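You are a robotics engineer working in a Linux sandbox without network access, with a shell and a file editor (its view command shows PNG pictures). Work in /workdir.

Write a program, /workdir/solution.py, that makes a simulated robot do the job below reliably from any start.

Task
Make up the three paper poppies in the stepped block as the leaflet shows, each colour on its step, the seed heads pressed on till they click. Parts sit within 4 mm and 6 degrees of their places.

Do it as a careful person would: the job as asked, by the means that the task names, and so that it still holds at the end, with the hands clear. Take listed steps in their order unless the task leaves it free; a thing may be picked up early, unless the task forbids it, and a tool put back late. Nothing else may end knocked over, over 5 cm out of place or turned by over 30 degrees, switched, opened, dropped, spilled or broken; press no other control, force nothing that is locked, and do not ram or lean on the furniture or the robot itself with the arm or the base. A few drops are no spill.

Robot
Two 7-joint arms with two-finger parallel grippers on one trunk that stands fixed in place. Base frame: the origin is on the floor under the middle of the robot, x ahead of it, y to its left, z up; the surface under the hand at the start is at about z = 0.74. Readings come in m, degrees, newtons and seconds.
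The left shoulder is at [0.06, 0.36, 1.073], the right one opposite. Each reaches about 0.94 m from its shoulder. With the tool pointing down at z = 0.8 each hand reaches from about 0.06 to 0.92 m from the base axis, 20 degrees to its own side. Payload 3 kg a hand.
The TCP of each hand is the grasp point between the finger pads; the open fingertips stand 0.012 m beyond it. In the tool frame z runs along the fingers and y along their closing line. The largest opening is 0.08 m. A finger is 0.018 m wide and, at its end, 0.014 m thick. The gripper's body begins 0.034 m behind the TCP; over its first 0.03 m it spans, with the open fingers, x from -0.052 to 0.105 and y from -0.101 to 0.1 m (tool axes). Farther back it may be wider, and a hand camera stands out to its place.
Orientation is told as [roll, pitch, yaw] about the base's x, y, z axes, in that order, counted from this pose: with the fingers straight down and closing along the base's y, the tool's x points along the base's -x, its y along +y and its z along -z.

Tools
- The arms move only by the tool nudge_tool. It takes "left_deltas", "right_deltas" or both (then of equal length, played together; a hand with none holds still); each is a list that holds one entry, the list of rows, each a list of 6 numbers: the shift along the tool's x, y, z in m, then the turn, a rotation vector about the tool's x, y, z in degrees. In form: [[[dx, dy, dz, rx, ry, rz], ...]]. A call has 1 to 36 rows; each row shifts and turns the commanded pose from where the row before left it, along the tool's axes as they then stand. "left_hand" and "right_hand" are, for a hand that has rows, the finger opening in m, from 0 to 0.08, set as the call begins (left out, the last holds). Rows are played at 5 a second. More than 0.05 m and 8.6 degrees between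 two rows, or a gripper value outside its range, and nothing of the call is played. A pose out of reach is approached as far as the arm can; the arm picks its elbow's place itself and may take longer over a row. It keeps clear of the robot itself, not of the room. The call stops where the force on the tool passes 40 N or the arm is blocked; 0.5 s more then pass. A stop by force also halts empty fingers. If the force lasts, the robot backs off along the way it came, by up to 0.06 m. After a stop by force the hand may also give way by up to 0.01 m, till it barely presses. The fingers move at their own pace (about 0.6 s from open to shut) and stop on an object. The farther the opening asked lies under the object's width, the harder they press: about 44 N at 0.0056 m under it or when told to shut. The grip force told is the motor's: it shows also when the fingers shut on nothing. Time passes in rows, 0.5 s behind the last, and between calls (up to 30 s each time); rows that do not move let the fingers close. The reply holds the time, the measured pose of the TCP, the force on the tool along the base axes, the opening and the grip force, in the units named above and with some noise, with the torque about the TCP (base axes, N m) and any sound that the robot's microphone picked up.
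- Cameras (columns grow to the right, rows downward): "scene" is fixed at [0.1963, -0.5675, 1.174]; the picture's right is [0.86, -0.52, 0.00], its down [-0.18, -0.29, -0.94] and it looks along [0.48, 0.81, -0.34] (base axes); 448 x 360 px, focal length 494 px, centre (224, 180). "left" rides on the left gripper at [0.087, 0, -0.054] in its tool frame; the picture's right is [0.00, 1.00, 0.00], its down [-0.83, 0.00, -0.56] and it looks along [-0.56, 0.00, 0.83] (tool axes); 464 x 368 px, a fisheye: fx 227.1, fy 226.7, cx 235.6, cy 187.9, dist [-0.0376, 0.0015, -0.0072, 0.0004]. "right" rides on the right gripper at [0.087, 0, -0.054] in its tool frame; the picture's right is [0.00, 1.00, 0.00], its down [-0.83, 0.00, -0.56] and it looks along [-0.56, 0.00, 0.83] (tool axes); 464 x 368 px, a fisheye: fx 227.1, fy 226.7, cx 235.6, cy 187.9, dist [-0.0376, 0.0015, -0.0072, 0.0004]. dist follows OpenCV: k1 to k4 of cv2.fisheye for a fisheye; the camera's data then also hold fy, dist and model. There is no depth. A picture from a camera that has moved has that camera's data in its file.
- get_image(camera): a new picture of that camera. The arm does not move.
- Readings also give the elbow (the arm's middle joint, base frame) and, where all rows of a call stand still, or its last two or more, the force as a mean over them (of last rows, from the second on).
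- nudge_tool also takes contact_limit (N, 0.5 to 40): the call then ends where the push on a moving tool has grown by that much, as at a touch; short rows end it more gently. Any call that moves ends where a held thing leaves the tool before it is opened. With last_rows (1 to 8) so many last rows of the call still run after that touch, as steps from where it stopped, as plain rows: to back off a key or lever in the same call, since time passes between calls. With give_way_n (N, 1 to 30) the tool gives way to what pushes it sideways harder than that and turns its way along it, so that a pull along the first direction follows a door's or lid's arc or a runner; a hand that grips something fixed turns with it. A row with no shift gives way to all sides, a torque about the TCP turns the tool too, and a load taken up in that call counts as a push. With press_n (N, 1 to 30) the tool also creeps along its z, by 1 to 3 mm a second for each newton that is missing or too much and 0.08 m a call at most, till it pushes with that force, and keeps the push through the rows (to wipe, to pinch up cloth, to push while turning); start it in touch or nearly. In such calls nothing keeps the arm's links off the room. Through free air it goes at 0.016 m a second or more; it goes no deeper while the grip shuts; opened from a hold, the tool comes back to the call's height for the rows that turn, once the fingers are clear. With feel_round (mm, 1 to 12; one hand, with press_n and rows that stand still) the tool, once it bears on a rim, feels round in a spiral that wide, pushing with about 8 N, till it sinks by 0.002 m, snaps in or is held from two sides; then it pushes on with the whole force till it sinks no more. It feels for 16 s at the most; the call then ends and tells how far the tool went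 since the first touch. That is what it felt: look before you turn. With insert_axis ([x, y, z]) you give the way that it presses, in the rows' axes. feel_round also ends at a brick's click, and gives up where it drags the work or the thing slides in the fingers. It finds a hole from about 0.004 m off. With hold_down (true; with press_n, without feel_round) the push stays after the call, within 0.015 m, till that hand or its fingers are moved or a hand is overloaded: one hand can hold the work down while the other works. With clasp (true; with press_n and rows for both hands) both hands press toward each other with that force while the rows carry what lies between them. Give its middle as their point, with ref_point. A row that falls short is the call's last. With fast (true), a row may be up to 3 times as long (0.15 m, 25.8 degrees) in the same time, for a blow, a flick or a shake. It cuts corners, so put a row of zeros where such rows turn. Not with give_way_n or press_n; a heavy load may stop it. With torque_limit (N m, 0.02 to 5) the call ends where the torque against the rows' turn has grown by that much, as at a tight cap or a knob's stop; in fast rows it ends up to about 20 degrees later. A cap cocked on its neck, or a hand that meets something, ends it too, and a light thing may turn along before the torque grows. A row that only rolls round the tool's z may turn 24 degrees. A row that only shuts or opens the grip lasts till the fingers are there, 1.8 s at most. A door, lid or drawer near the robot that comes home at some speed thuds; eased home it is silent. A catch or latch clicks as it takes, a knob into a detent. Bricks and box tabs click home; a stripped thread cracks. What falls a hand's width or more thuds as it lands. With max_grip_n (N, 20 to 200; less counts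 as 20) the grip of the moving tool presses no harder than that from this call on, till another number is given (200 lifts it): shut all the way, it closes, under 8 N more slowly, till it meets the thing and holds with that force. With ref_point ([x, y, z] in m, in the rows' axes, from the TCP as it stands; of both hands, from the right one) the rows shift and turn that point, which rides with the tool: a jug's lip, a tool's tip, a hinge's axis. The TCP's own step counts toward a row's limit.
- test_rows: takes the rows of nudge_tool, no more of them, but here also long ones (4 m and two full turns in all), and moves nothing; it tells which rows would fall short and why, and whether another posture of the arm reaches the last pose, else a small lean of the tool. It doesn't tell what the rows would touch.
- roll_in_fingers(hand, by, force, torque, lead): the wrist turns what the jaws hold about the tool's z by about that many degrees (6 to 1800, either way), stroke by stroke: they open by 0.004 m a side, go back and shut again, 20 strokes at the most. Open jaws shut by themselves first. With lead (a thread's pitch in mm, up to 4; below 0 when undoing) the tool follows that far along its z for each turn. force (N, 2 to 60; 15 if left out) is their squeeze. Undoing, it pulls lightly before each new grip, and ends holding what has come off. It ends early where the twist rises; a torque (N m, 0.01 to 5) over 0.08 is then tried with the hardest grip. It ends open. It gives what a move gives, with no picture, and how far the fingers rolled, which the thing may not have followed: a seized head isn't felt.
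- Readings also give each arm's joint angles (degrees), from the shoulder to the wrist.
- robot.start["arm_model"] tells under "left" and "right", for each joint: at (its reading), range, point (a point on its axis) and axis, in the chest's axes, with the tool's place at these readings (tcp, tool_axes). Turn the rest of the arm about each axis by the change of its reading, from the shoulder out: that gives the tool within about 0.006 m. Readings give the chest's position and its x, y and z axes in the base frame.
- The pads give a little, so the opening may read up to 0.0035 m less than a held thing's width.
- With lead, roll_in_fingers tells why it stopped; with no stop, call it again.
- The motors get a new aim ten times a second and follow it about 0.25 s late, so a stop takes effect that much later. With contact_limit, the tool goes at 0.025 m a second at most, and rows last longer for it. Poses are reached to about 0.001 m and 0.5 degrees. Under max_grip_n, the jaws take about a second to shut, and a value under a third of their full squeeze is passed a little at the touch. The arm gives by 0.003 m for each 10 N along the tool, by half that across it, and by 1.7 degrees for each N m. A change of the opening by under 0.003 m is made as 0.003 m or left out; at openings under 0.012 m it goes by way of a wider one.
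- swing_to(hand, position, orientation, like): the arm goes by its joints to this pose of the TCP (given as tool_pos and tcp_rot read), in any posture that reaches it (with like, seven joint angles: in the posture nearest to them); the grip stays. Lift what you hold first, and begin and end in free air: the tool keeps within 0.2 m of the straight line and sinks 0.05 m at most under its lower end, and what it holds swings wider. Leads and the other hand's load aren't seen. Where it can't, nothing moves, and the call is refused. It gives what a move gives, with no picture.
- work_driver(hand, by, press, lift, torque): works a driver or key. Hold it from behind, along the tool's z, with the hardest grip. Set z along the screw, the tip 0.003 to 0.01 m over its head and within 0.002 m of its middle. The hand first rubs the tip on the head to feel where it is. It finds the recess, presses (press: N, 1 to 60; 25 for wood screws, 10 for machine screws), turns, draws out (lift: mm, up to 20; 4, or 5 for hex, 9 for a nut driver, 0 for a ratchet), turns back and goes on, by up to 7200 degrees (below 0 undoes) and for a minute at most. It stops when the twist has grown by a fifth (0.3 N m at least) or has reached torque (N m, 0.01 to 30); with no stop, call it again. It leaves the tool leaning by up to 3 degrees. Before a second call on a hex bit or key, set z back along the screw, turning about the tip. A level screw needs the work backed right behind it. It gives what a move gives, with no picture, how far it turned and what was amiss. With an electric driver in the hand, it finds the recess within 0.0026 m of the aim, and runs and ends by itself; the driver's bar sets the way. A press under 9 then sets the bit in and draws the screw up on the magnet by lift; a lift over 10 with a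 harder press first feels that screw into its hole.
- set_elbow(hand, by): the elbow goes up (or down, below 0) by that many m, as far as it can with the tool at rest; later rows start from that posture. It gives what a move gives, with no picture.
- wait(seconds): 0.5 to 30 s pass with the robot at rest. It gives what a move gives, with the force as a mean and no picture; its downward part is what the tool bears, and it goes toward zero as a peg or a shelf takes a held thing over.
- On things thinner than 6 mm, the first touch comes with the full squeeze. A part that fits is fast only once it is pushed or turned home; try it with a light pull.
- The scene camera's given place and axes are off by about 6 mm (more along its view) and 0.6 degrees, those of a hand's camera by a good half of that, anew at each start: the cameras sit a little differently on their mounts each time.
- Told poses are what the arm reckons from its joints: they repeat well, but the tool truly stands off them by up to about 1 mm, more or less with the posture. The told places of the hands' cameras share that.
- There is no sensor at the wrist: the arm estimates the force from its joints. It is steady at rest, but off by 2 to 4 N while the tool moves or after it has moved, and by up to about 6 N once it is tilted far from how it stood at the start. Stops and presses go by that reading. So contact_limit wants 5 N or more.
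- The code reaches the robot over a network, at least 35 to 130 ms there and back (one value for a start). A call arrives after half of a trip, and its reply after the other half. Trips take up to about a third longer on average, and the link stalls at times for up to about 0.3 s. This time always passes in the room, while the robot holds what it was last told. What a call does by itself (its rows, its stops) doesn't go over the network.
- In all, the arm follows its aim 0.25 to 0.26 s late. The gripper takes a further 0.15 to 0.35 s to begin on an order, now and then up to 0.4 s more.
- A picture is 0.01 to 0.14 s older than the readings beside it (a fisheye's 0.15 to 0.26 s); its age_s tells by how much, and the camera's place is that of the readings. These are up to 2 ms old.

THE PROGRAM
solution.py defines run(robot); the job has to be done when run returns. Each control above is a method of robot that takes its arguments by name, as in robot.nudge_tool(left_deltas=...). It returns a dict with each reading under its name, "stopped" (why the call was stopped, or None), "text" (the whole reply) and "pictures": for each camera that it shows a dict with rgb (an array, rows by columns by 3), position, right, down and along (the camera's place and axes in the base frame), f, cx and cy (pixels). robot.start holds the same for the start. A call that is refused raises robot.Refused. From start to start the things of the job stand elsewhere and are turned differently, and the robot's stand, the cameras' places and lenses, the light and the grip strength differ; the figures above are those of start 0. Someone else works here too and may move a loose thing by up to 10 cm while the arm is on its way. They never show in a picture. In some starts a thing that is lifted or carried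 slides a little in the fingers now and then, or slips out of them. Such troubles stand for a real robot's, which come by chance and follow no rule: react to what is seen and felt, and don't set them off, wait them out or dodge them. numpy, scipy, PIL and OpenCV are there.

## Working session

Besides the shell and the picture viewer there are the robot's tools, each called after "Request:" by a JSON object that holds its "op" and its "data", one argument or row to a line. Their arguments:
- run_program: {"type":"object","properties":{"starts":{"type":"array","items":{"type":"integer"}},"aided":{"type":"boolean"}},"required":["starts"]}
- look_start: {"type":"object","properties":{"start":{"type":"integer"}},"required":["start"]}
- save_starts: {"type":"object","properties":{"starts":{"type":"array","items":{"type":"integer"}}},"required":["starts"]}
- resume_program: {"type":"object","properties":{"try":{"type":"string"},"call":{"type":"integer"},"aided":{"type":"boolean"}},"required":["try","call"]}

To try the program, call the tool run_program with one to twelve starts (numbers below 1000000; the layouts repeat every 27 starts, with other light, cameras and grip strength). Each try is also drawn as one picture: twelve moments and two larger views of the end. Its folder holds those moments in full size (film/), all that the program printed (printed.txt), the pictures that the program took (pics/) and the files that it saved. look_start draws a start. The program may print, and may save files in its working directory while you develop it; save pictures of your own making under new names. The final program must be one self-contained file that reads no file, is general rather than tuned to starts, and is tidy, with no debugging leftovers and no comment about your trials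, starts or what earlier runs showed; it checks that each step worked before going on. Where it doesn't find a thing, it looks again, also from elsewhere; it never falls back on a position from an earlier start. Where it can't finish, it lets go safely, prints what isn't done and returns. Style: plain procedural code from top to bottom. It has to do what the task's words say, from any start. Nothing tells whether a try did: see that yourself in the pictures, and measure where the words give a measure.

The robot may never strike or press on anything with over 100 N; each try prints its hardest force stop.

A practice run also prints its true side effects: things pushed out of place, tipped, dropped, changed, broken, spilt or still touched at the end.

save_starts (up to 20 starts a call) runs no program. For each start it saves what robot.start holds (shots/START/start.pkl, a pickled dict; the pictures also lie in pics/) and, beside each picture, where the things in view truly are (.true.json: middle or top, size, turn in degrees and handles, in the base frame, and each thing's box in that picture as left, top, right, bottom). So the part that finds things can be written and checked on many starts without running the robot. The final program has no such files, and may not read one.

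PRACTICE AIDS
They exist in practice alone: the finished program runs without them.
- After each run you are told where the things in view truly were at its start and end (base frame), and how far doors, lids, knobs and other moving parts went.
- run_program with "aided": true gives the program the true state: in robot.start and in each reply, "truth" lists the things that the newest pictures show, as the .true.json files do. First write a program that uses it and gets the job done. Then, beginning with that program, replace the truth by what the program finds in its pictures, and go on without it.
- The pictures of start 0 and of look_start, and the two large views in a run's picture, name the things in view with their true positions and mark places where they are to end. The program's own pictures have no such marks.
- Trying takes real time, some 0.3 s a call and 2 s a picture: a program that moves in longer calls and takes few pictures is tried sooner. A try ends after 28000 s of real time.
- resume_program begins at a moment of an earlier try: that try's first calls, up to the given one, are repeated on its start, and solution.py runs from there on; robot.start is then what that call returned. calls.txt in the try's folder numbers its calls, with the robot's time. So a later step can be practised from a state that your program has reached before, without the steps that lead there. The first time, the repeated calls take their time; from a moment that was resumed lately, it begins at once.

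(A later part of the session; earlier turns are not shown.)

```bash
cd /workdir && ./mk.sh && wc -l solution.py dev/*.py && cat mk.sh
```

```text
1492 solution.py
  1492 solution.py
    37 dev/cam.py
    79 dev/dbg.py
    32 dev/e1.py
    11 dev/e10.py
    25 dev/e11.py
    18 dev/e12.py
    33 dev/e13.py
    28 dev/e14.py
    21 dev/e17.py
    23 dev/e18.py
    21 dev/e19.py
    38 dev/e2.py
    19 dev/e20.py
    24 dev/e21.py
    27 dev/e22.py
     8 dev/e23.py
    22 dev/e24.py
    11 dev/e25.py
    21 dev/e26.py
    65 dev/e27.py
    27 dev/e28.py
    26 dev/e3.py
    68 dev/e4.py
    44 dev/e5.py
     9 dev/e6.py
    12 dev/e7.py
    32 dev/e8.py
     9 dev/e9.py
    57 dev/lib0.py
   124 dev/p1.py
   266 dev/p2.py
   174 dev/p3.py
   259 dev/p4.py
   590 dev/p5.py
  3752 total
#!/bin/sh
cd /workdir
cat dev/p[1-9].py > solution.py
[ "$1" = final ] || cat dev/dbg.py >> solution.py
python3 -m py_compile solution.py && rm -rf __pycache__ && wc -l solution.py
```

```bash
cd /workdir && cat dev/p5.py
```

```text
# ---------------------------------------------------------------- the survey

SURVEY = {'left': [(0.42, 0.3, 0), (0.42, 0.55, 0), (0.74, 0.55, 0), (0.79, 0.42, 180), (0.78, 0.14, 180),
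                   (0.7, 0.2, 0), (0.42, 0.08, 0)],
          'right': [(0.42, -0.15, 0), (0.6, 0.0, 0), (0.78, -0.12, 180), (0.74, -0.15, 0)]}
FOUND = 0.38


def in_hand(job):
    """The held part as a thing in the room, in a list that is empty if nothing is held."""
    held = job['held']
    return [{'kind': held['kind'], 'pose': tool(job, held['hand']) @ held['pose']}] if held else []


def look_round(job, shift, sideways):
    """Views from both hands all over the table; a hand that holds a part stays that much higher."""
    views = []
    for hand, places in SURVEY.items():
        park(job, OTHER[hand])
        held = job['held'] if job['held'] and job['held']['hand'] == hand else None
        lift = facts(held['kind'])['grip'] if held else 0
        shots = []
        for x, y, yaw in places:
            axes = tool_axes(-SIDE[hand] * (yaw + (90 - yaw) * sideways))
            travel(job, hand, frame([x + shift[0] - 0.5 * lift, y + shift[1], 1.05 + lift], axes))
            shots.append((snapshot(job, hand), tool(job, hand), in_hand(job)))
        if hand not in job['mount']:
            pictures = [shot[0] for shot in shots]
            job['wood'][hand] = np.median(pictures[0]['rgb'][20:200, 90:380], (0, 1))
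            job['mount'][hand], match = camera_mount(pictures, job['wood'][hand])
            if match < FOUND:
                job['mount'][hand] = CAMERA
        views += [hide_things(view_of(job, hand, picture, pose, opening_of(job, hand)), things)
                  for picture, pose, things in shots]
    return views


def still_needed(job):
    kinds = [kind for step in range(3) for kind in recipe(step)[len(job['built'][step]):]]
    for thing in in_hand(job):
        kinds.remove(thing['kind'])
    return kinds


def without_flowers(job, views):
    built = [thing for step in range(3) for thing in flower(job, step, job['built'][step])]
    return [hide_things(view, built) for view in views]


def find_block(job, views):
    """The block's pose, or None. It is looked for first where it was, since flowers hide much of it."""
    guesses = [pose for pose, _ in detect('block', views) if pose[0, 3] > 0.35]
    if 'block' in job:
        guesses = [job['block']] + [pose for pose in guesses if apart(pose, job['block']) < 0.15]
    for guess in guesses:
        pose, match = fit_resting('block', guess, without_flowers({**job, 'block': guess}, nearest_views(views, guess)))
        if match > FOUND:
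            return pose
    return None


def find_loose(job, views):
    """The parts that are still needed.

    Heads come last, since a well-lit leaf looks like a head on its end; one upside down looks like any dark hole,
    so it has to match better.
    """
    views = without_flowers(job, views)
    needed, parts = still_needed(job), []
    for kind in sorted(dict.fromkeys(needed), key=lambda kind: kind == 'head'):
        leaves = widened(relief(part for part in parts if part['kind'] == 'collar'), 1)
        found = []
        for pose, match in detect(kind, views, [part['pose'] for part in job['loose'] if part['kind'] == kind]):
            on_leaf = kind == 'head' and leaves[tuple(cells(middle(kind, pose)))] > 0
            needs = 0.65 if pose[2, 2] < -0.9 else FOUND
            if match > needs and not on_leaf and all(apart(pose, other) > 0.015 for other in found):
                found.append(pose)
        parts += [{'kind': kind, 'pose': pose} for pose in found[:needed.count(kind)]]
    return parts


def survey(job):
    """Finds the block, the loose parts and what else is in the way; looks from elsewhere while some are missing."""
    views = []
    for shift, sideways in (((0, 0), 0), ((-0.06, -0.05), 0.5), ((-0.03, 0.05), 1)):
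        views += look_round(job, shift, sideways)
        block = find_block(job, views)
        if block is not None:
            job['block'] = block
            job['loose'] = find_loose(job, views)
            if len(job['loose']) == len(still_needed(job)):
                break
    if block is None:
        raise Trouble('the block is not to be seen')
    job.setdefault('builder', 'left' if job['block'][1, 3] > 0 else 'right')
    stems = sorted((part['pose'][:3, 3] for part in job['loose'] if part['kind'] == 'stem'), key=lambda foot: foot[1])
    if len(stems) == 3:
        rack = frame([*stems[1][:2], TABLE], turn('z', heading(stems[2] - stems[0])))
        job['fixtures'] = [{'kind': 'rack', 'pose': rack}]
    job['unknown'] = unknown_things(views, things_there(job))
    job['bare'] = from_above(views, 'table', 0) > 0
    job['surveyed'] = True


# ---------------------------------------------------------------- taking parts up and setting them down

def close_look(part, views):
    """The pose of a loose part from close views."""
    kind, pose = part['kind'], part['pose']
    guesses = [pose]
    if len(views) == 1:
        guesses += resting_guesses(kind, middle(kind, pose)[:2], heading(pose[:3, 2 if kind == 'head' else 0]))
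    found, match = max((fit_resting(kind, guess, views, 12) for guess in guesses), key=lambda tried: tried[1])
    if match < FOUND or np.linalg.norm(middle(kind, found) - middle(kind, pose)) > 0.015:
        raise Trouble(f'the {kind} is not where it was')
    return found


def nearest_grasp(part, like, for_building):
    return min((pose for pose, _ in grasps(part, for_building)), key=lambda pose: np.linalg.norm(pose - like))


def holds(job):
    least, most = facts(job['held']['kind'])['holding']
    return least < opening_of(job, job['held']['hand']) < most


def check_hold(job):
    if not holds(job):
        raise Trouble(f"the {job['held']['kind']} is not in the hand")


def grip(job, hand, part, grasp, views, for_building):
    """Brings the fingers round a part, looks once more and closes them. For a mere shift a shallow grip will do."""
    kind, how = part['kind'], facts(part['kind'])
    short = feel_to(job, hand, grasp)
    if short > (0.003 if for_building else 0.005):
        raise Trouble(f'something is in the way at the {kind}')
    part['pose'] = close_look(part, [*views, look(job, hand)])
    if short < 0.002:
        settle(job, hand, frame(nearest_grasp(part, grasp, for_building)[:3, 3], grasp[:3, :3]))
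    width = set_fingers(job, hand, how['shut'], how['force'])
    if not how['holding'][0] < width < how['holding'][1]:
        set_fingers(job, hand, how['free'])
        raise Trouble(f'the fingers missed the {kind}')
    job['loose'] = [other for other in job['loose'] if other is not part]
    job['held'] = {'kind': kind, 'hand': hand, 'pose': np.linalg.inv(tool(job, hand)) @ part['pose'],
                   'rested': part['pose'], 'taken_at': tool(job, hand), 'for_building': for_building}


def take_up(job, part, rated, for_building, way=UP):
    """Takes a loose part with the first of the rated grasps that the arm reaches; the hand stays empty if none."""
    how = facts(part['kind'])
    for _, hand, planned in rated[:12]:
        park(job, OTHER[hand])
        if in_reach(job, hand, planned):
            break
    else:
        return
    job['tried'].append(planned)
    travel(job, hand, shifted(planned, way * 0.04), opening=how['free'], max_grip_n=how['force'])
    views = [look(job, hand)]
    part['pose'] = close_look(part, views)
    grasp = nearest_grasp(part, planned, for_building)
    if max(angle(grasp[:3, k], planned[:3, k]) for k in (1, 2)) > 20:
        return
    move(job, hand, shifted(grasp, way * 0.034))
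    try:
        grip(job, hand, part, grasp, views, for_building)
        job['tried'].pop()
    finally:
        move(job, hand, shifted(tool(job, hand), way * 0.04), step=0.01)
    check_hold(job)


def let_go(job, spot):
    """Lowers the held part till the tool is at this pose, and leaves it there."""
    hand, how = job['held']['hand'], facts(job['held']['kind'])
    travel(job, hand, shifted(spot, UP * 0.03))
    check_hold(job)
    if feel_to(job, hand, shifted(spot, UP * 0.001)) > 0.018:
        job['surveyed'] = False
        raise Trouble('the spot is not free')
    set_fingers(job, hand, how['free'])
    job['held'] = None
    move(job, hand, shifted(spot, UP * 0.045), step=0.015)


def set_down(job):
    """Puts the held part on a free spot; a head that stood on end is tipped, so that it comes to lie."""
    held = job['held']
    part = {'kind': held['kind'], 'pose': held['rested']}
    if on_end(part):
        pivot = frame(middle('head', held['rested']), held['taken_at'][:3, :3])
        part['pose'] = pivot @ frame(rotation=turn('y', -50)) @ np.linalg.inv(pivot) @ held['rested']
    park(job, OTHER[held['hand']])
    spot = free_spot(job, held['hand'], part, held['pose'])
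    job['tried'].append(spot)
    let_go(job, spot)
    job['tried'].pop()
    part['pose'] = spot @ held['pose']
    job['loose'].append(part)
    part['pose'] = close_look(part, [look(job, held['hand'])])


def relocate(job, part):
    """Moves a part to a free spot. Where no hand can come down on it, one comes in slantwise, toward the block."""
    job['moves'][part['kind']] += 1
    way, rated = UP, rated_grasps(job, part, surroundings(things_there(job, part)), False)
    if not rated:
        across = job['block'][:3, 1]
        way = UP + 0.75 * across * np.sign(across @ (part['pose'] - job['block'])[:3, 3])
        rated = sheltered_grasps(job, part, way)
    take_up(job, part, rated, False, way)
    if job['held']:
        set_down(job)


def make_room(job, kind):
    """Moves the parts to free spots that could not be taken up well where they lie."""
    for part in list(job['loose']):
        if job['moves'][part['kind']] < 6 and should_move(job, part, part['kind'] == kind):
            relocate(job, part)


def fetch(job, kind, step):
    """Takes up the handiest part of a kind for building; if none can be taken so, moves one."""
    choices = [(part, building_grasps(job, part, step)) for part in job['loose'] if part['kind'] == kind]
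    if not choices:
        raise Trouble(f'no {kind} is to be seen')
    choices.sort(key=lambda choice: -choice[1][0][0] if choice[1] else np.inf)
    for part, rated in choices:
        pose = part['pose']
        take_up(job, part, rated, True)
        if job['held'] or part['pose'] is not pose:
            return
    if kind != 'stem':
        relocate(job, choices[0][0])


# ---------------------------------------------------------------- building

PLANTED = [(lathe((4.3, 24), (4.3, 112)), 'green'), *SHAPES['stem'][1:]]
SPIRAL = np.array([turn('z', 137.5 * k) @ [0.65 * (k % 16) ** 0.5, 0, 0] for k in range(48)])


def tipped(a, b):
    """The least rotation that brings direction a to direction b."""
    return Rotation.align_vectors([b], [a])[0].as_matrix()


def squared(kind, pose):
    """A part's pose in the hand once the pads have centred it."""
    point = carry(pose, UP * facts(kind)['grip'])
    return frame(point * [1, 0, 1], tipped(pose[:3, 2], pose[:3, 2] * [1, 0, 1])) @ frame(-point) @ pose


def measure_hold(job, views, slide=1):
    """Fits the held part in the hand's own axes: it may have slid, swung or spun between the pads."""
    held = job['held']
    kind = held['kind']
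    views = [{**view, 'pose': job['mount'][held['hand']]} for view in without_flowers(job, views)]
    last, shape = squared(kind, held['pose']), SHAPES[kind]
    grip = frame(carry(last, UP * facts(kind)['grip']))
    spins = (0,) if kind in ('stem', 'head') else (-10, 0, 10)
    twist = np.array([0.3, 1.5, max(spins) / 2])
    pose, match = fit(shape, last, views, np.array([0.3, 0.3, slide]), twist, about=grip, reach=10)
    if match < 0.5:
        guesses = [grip @ frame([0, 0, drop], turn('zy', [spin, swing])) @ np.linalg.inv(grip) @ last
                   for drop in (0, 0.004, 0.008) for swing in (-8, 0, 8) for spin in spins]
        other, better = best_fit(shape, guesses, views, np.array([1, 0.3, 2]), 2 * twist, about=grip)
        if better > match + 0.25:
            pose, match = other, better
    if match < 0.3:
        raise Trouble(f'the {kind} does not sit in the hand as it should')
    held['pose'] = pose


def hand_over(job):
    """The other hand holds the head by its black end; the builder takes it by the top.

    A head that has swung between the pads would be taken over askew, so it is set down and taken up afresh.
    """
    held, taker = job['held'], job['builder']
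    giver = OTHER[taker]
    park(job, taker)
    travel(job, giver, frame((0.45, 0, 1.0), tool_axes(-90 * SIDE[giver], -45)))
    check_hold(job)
    expected = tool(job, giver) @ squared('head', held['pose'])
    axes = tool_axes(-90 * SIDE[taker], -45)
    grasp = frame(carry(expected, HEAD_TOP), tipped(axes[:, 2], -expected[:3, 2]) @ axes)
    views = []
    for aside in (-0.02, 0.02):
        move(job, taker, grasp @ frame([0, aside, -0.045]), opening=0.034)
        views.append(look(job, taker))
    head, match = fit(PALE_END, expected, views, 2, 0.5, about=grasp, reach=24)
    if match < 0.15 or abs((head - expected)[:3, 3] @ views[0]['pose'][:3, 1]) > 0.0035:
        held['for_building'] = False
        raise Trouble('the head does not sit in the hand as it should')
    grasp = frame(carry(head, HEAD_TOP), grasp[:3, :3])
    settle(job, taker, grasp @ frame([0, 0, -0.018]))
    if feel_to(job, taker, grasp) > 0.003 or not 0.013 < set_fingers(job, taker, 0, 200) < 0.02:
        set_fingers(job, taker, 0.034)
        move(job, taker, grasp @ frame([0, 0, -0.08]), step=0.02)
        raise Trouble('the fingers missed the head')
    held.update(hand=taker, pose=np.linalg.inv(tool(job, taker)) @ head)
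    set_fingers(job, giver, 0.034)
    move(job, taker, grasp @ frame([0, 0, -0.08]), step=0.02)
    check_hold(job)
    park(job, giver)


def find_mouth(job, step, views):
    """Where the next part has to enter: the step's hole, or the tip of the stem that stands in it."""
    built = job['built'][step]
    if not built:
        block, match = fit_resting('block', job['block'], views)
        if match > FOUND:
            job['block'] = block
            hole = frame(carry(block, HOLES[step]))
            pose, match = fit([(lathe((4.7, 0)), 'hole')], hole, views, np.array([1, 1, 0.3]), 0, reach=4)
        point = np.zeros(3)
    elif len(built) < 3:
        shape = PLANTED + [(carry(frame(UP * 0.05), SHAPES['collar'][0][0]), 'green')] * (len(built) - 1)
        pose, match = fit(shape, seat_of(job, 'stem', step), views, np.array([1.5, 1.5, 0.4]), np.array([1, 1, 0]))
        point = UP * PARTS['collar']['meets']
    else:
        guesses = [seat_of(job, built[2], step, spin=spin) for spin in (0, 24, 48)]
        pose, match = best_fit(SHAPES[built[2]][:-1], guesses, views, np.array([3, 3, 0.4]), np.array([1, 1, 20]),
                               about=frame(seat_of(job, 'head', step, 'meets')[:3, 3]))
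        point = UP * (PARTS['large']['meets'] - PARTS['large']['seat'])
    if match < 0.4:
        job['surveyed'] = False
        raise Trouble(f'the {COLOURS[step]} flower is not where it was')
    return carry(pose, point)


def clicked(job):
    return any('snap' in sound or 'click' in sound for sound in job['heard'])


def press_home(job, hand, top):
    """Presses a head on with the shut fingertips, in small steps till it clicks, and eases off."""
    touch = frame(top + UP * 0.012, tool(job, hand)[:3, :3])
    set_fingers(job, hand, 0)
    move(job, hand, shifted(touch, UP * 0.02))
    settle(job, hand, shifted(touch, UP * 0.006))
    resting = job['reply'][hand + '_contact_force'][2]

    def push(by):
        pose = tool(job, hand)
        goal = shifted(pose, [*(top[:2] - pose[:2, 3]) / 2, -by])
        play(job, hand, rows_through(hand, [pose, goal], 0.0015) + STILL * 2)
        job['aim'][hand] = tool(job, hand)
        return job['reply'][hand + '_contact_force'][2] - resting

    for _ in range(20):
        force = push(0.002)
        if clicked(job) or force > 34 or tool(job, hand)[2, 3] < touch[2, 3] - 0.008:
            break
    for _ in range(8):
        if force > 2:
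            force = push(-0.004)
    move(job, hand, shifted(touch, UP * 0.035), step=0.01, opening=0.03)
    return clicked(job)


def off_turn(job, kind, step, pose):
    """Degrees by which a part has to be turned on its stem to sit as the leaflet shows; stems and heads are round."""
    if kind in ('stem', 'head'):
        return 0
    seats = [seat_of(job, kind, step, spin=spin) for spin in facts(kind)['spins']]
    return min((heading(pose[:3, :3].T @ seat[:3, 0]) for seat in seats), key=abs)


def check_seated(job, kind, step):
    """The pose of a part that should sit on its stem, from two places over it, or else from a third."""
    outer, hand = recipe(step)[2] if kind.startswith('small') else kind, job['builder']
    shape = {'stem': PLANTED, 'head': PALE_END}.get(outer, SHAPES[outer])
    seat, above = seat_of(job, outer, step), job['aim'][hand]
    guesses = [seat_of(job, outer, step, spin=spin) for spin in (0, 24, -24)]
    views = [look(job, hand)]
    for aside in (-0.025, 0.025):
        move(job, hand, above @ frame([0, aside, 0]))
        views = [views[-1], look(job, hand)]
        pose, match = best_fit(shape, guesses, views, np.array([2, 2, 2]), np.array([2, 2, 15]))
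        if match > 0.4 and np.linalg.norm(pose[:3, 3] - seat[:3, 3]) < 0.006 and angle(pose[:3, 2], UP) < 8:
            pose, shows = (pose, 1) if kind == outer else inner_cup(pose, views)
            if shows > 0.025:
                return pose
    raise Trouble(f'the {kind} does not sit on the {COLOURS[step]} flower')


def set_straight(job, part, step, release, axis):
    """Turns back a part that has spun as it was let go. The hand grips again at that height, a collar by the stem."""
    kind, hand, how = part['kind'], job['builder'], facts(part['kind'])
    around = surroundings(things_there(job, but_step=step))
    for _ in range(4):
        miss = off_turn(job, kind, step, part['pose'])
        if abs(miss) < 3.2:
            return
        ways = [[spun(release, axis, aside + by) for by in (0, miss)] for aside in (0, -15, 15, -30, 30, -45, 45)]
        ratings = [min(rate(job, hand, pose, how['loose'], around) for pose in way) for way in ways]
        start, end = ways[np.argmax(np.round(ratings))]
        move(job, hand, shifted(start, UP * 0.045))
        if feel_to(job, hand, shifted(start, -UP * 0.0013)) > 0.003:
            raise Trouble(f'something is in the way at the {kind}')
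        try:
            set_fingers(job, hand, how['shut'], how['force'])
            move(job, hand, shifted(start, UP * 0.003), shifted(end, UP * 0.003), step=0.01)
            settle(job, hand, end)
        finally:
            set_fingers(job, hand, how['loose'])
        move(job, hand, shifted(end, UP * 0.045), step=0.01)
        part['pose'] = check_seated(job, kind, step)
    if abs(off_turn(job, kind, step, part['pose'])) > 5:
        job['undone'].append(f'the {kind} of the {COLOURS[step]} flower is not turned as the leaflet shows')


def sight(job, step, entry, slide):
    """Measures the held part and finds its mouth, from two places over it."""
    held = job['held']
    hand = held['hand']
    over = shifted(entry, UP * 0.026) @ np.linalg.inv(squared(held['kind'], held['pose']))
    views = []
    for aside in (-0.025, 0.025):
        go = travel if apart(tool(job, hand), over) > 0.03 or tool(job, hand)[2, 3] > CRUISE - 0.01 else move
        go(job, hand, over @ frame([0, aside, 0]))
        views.append(look(job, hand))
    check_hold(job)
    measure_hold(job, views, slide)
    return find_mouth(job, step, [hide_things(view, [{**held, 'pose': view['tool'] @ held['pose']}]) for view in views])


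def foot(job):
    return in_hand(job)[0]['pose'][:3, 3]


def steer(job, point):
    """Shifts the held part's foot to a point; that may take a few goes, since the wrist sticks a little."""
    hand = job['held']['hand']
    for _ in range(3):
        if np.linalg.norm((point - foot(job)) * [1, 1, 0.3]) > 0.35 * MM:
            move(job, hand, shifted(job['aim'][hand], point - foot(job)), step=0.01)


def slip_on(job, step, mouth, offsets):
    """Tries to lower the held part from over its mouth to where it is let go; returns whether it got there.

    At the tight place it is only pushed 4 mm on, which the arm's give turns into a light tap if it is off.
    The tap tells the foot's true height, and the next one is made at the next offset.
    A cup must hang free when it is let go, or it spins what it bears on: so its rise from the table counts too.
    """
    held = job['held']
    hand, how = held['hand'], facts(held['kind'])
    tight, end = (mouth + UP * (how[place] - how['meets']) for place in ('tight', 'let_go'))
    rise = HOLES[step, 2] - PARTS['stem']['meets'] + how['let_go']
    lowest = held['taken_at'][2, 3] + rise if held['kind'].startswith(CUPS) else TABLE

    def lower_to(height):
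        drop = min(foot(job)[2] - height, tool(job, hand)[2, 3] - lowest)
        feel_to(job, hand, shifted(job['aim'][hand], -UP * drop))
        return foot(job)[2] - height < 0.004

    if how['tight'] < how['meets'] and not lower_to(tight[2] + 0.003):
        return False
    for offset in offsets:
        steer(job, tight + offset + UP * 0.003)
        over = job['aim'][hand]
        pushed = shifted(over, UP * (tight[2] - 0.004 - foot(job)[2]))
        stopped = play(job, hand, rows_through(hand, [over, pushed], 0.002) + STILL * 2)
        job['aim'][hand] = tool(job, hand) if stopped else pushed
        if foot(job)[2] < tight[2] - 0.002 and lower_to(end[2]):
            return True
        early = foot(job)[2] - tight[2]
        if stopped or not holds(job) or not -0.005 < early < 0.008:
            break
        held['pose'] = shifted(held['pose'], -early * UP @ tool(job, hand)[:3, :3])
        move(job, hand, shifted(over, UP * early), step=0.01)
    return False


def put_on(job, step):
    held = job['held']
    kind, hand, how = held['kind'], held['hand'], facts(held['kind'])
    rating, spin = best_spin(job, kind, step, held['pose'], surroundings(things_there(job, but_step=step)))
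    if rating == -np.inf:
        held['for_building'] = kind in ('stem', 'head')
        raise Trouble(f'the hand cannot bring the {kind} to its place')
    entry, (rounds, taps) = seat_of(job, kind, step, 'meets', spin), how['taps']
    park(job, OTHER[hand])
    job['heard'].clear()
    for k in range(rounds):
        mouth = sight(job, step, entry, 0.3 if k else 1)
        over = frame(mouth + UP * 0.003, entry[:3, :3]) @ np.linalg.inv(held['pose'])
        move(job, hand, shifted(over, UP * 0.015))
        move(job, hand, over, step=0.01)
        if slip_on(job, step, mouth, how['play'] * SPIRAL[k * taps:][:taps]):
            break
        move(job, hand, shifted(tool(job, hand), UP * (mouth[2] + 0.02 - foot(job)[2])), step=0.01)
    else:
        held['for_building'] = kind in ('stem', 'head')
        raise Trouble(f'the {kind} does not go on')
    check_hold(job)
    if len(job['built'][step]) < 3:
        measure_hold(job, [look(job, hand)])
        if np.linalg.norm((foot(job) - mouth)[:2]) > 0.006:
            raise Trouble(f'the {kind} went past its place')
    miss = off_turn(job, kind, step, in_hand(job)[0]['pose'])
    if abs(miss) > 1.5:
        move(job, hand, spun(job['aim'][hand], foot(job), miss))
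    release, axis = tool(job, hand), foot(job)
    set_fingers(job, hand, how['loose'])
    job['held'] = None
    move(job, hand, shifted(release, UP * 0.045), step=0.01)
    pose = check_seated(job, kind, step)
    job['built'][step].append(kind)
    set_straight(job, {'kind': kind, 'pose': pose}, step, release, axis)
    if kind == 'head':
        top = mouth + HEAD_TOP + UP * (how['seat'] + 0.0015 - how['meets'])
        if not any(press_home(job, hand, top) for _ in range(2)):
            job['undone'].append(f'the head of the {COLOURS[step]} flower did not click')


def add_part(job, kind, step, ahead):
    if not job['surveyed']:
        survey(job)
    if job['held'] and not job['held']['for_building']:
        set_down(job)
    for _ in range(3):
        if not job['held'] and ahead:
            make_room(job, kind)
        if not job['held']:
            fetch(job, kind, step)
    if not job['held']:
        raise Trouble(f'no hand can get at the {kind}')
    if job['held']['hand'] != job['builder']:
        hand_over(job)
    put_on(job, step)


def recover(job):
    """Lifts the hands clear after a trouble. With nothing in hand, the table has to be looked over anew."""
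    for hand in SIDE:
        head_for(job, hand, [aloft(hand, tool(job, hand))], 0.015)
    if job['held'] and not holds(job):
        job['held'] = None
    if not job['held']:
        job['surveyed'] = False


def build(job, kind, step):
    """Adds a part, with new attempts after troubles; returns whether it is on."""
    for attempt in range(6):
        try:
            add_part(job, kind, step, attempt < 3)
            return True
        except (Trouble, job['robot'].Refused) as trouble:
            print(f'{kind}: {trouble}')
            recover(job)
            if kind in job['built'][step]:
                job['undone'].append(f'the {kind} of the {COLOURS[step]} flower may not be home')
                return True
    return False


def clear_away(job):
    """Puts back what is still held, and takes the hands out of the way."""
    try:
        if job['held']:
            park(job, OTHER[job['held']['hand']])
            let_go(job, job['held']['taken_at'])
        for hand in SIDE:
            park(job, hand)
    except (Trouble, job['robot'].Refused) as trouble:
        job['undone'].append(f'the hands are not clear: {trouble}')


def run(robot):
    job = {'robot': robot, 'reply': robot.start, 'heard': [], 'mount': {}, 'wood': {}, 'surveyed': False,
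           'loose': [], 'fixtures': [], 'unknown': [], 'tried': [], 'held': None, 'moves': Counter(),
           'built': [[], [], []], 'undone': []}
    job['aim'] = {hand: tool(job, hand) for hand in SIDE}
    for layer, step in ((layer, step) for layer in range(5) for step in (2, 1, 0)):
        kind = recipe(step)[layer]
        if not build(job, kind, step):
            job['undone'].append(f'the {kind} of the {COLOURS[step]} flower is not on, nor what comes after it')
            break
    clear_away(job)
    print('Not done: ' + '; '.join(job['undone']) if job['undone'] else 'The three poppies are made up.')
```

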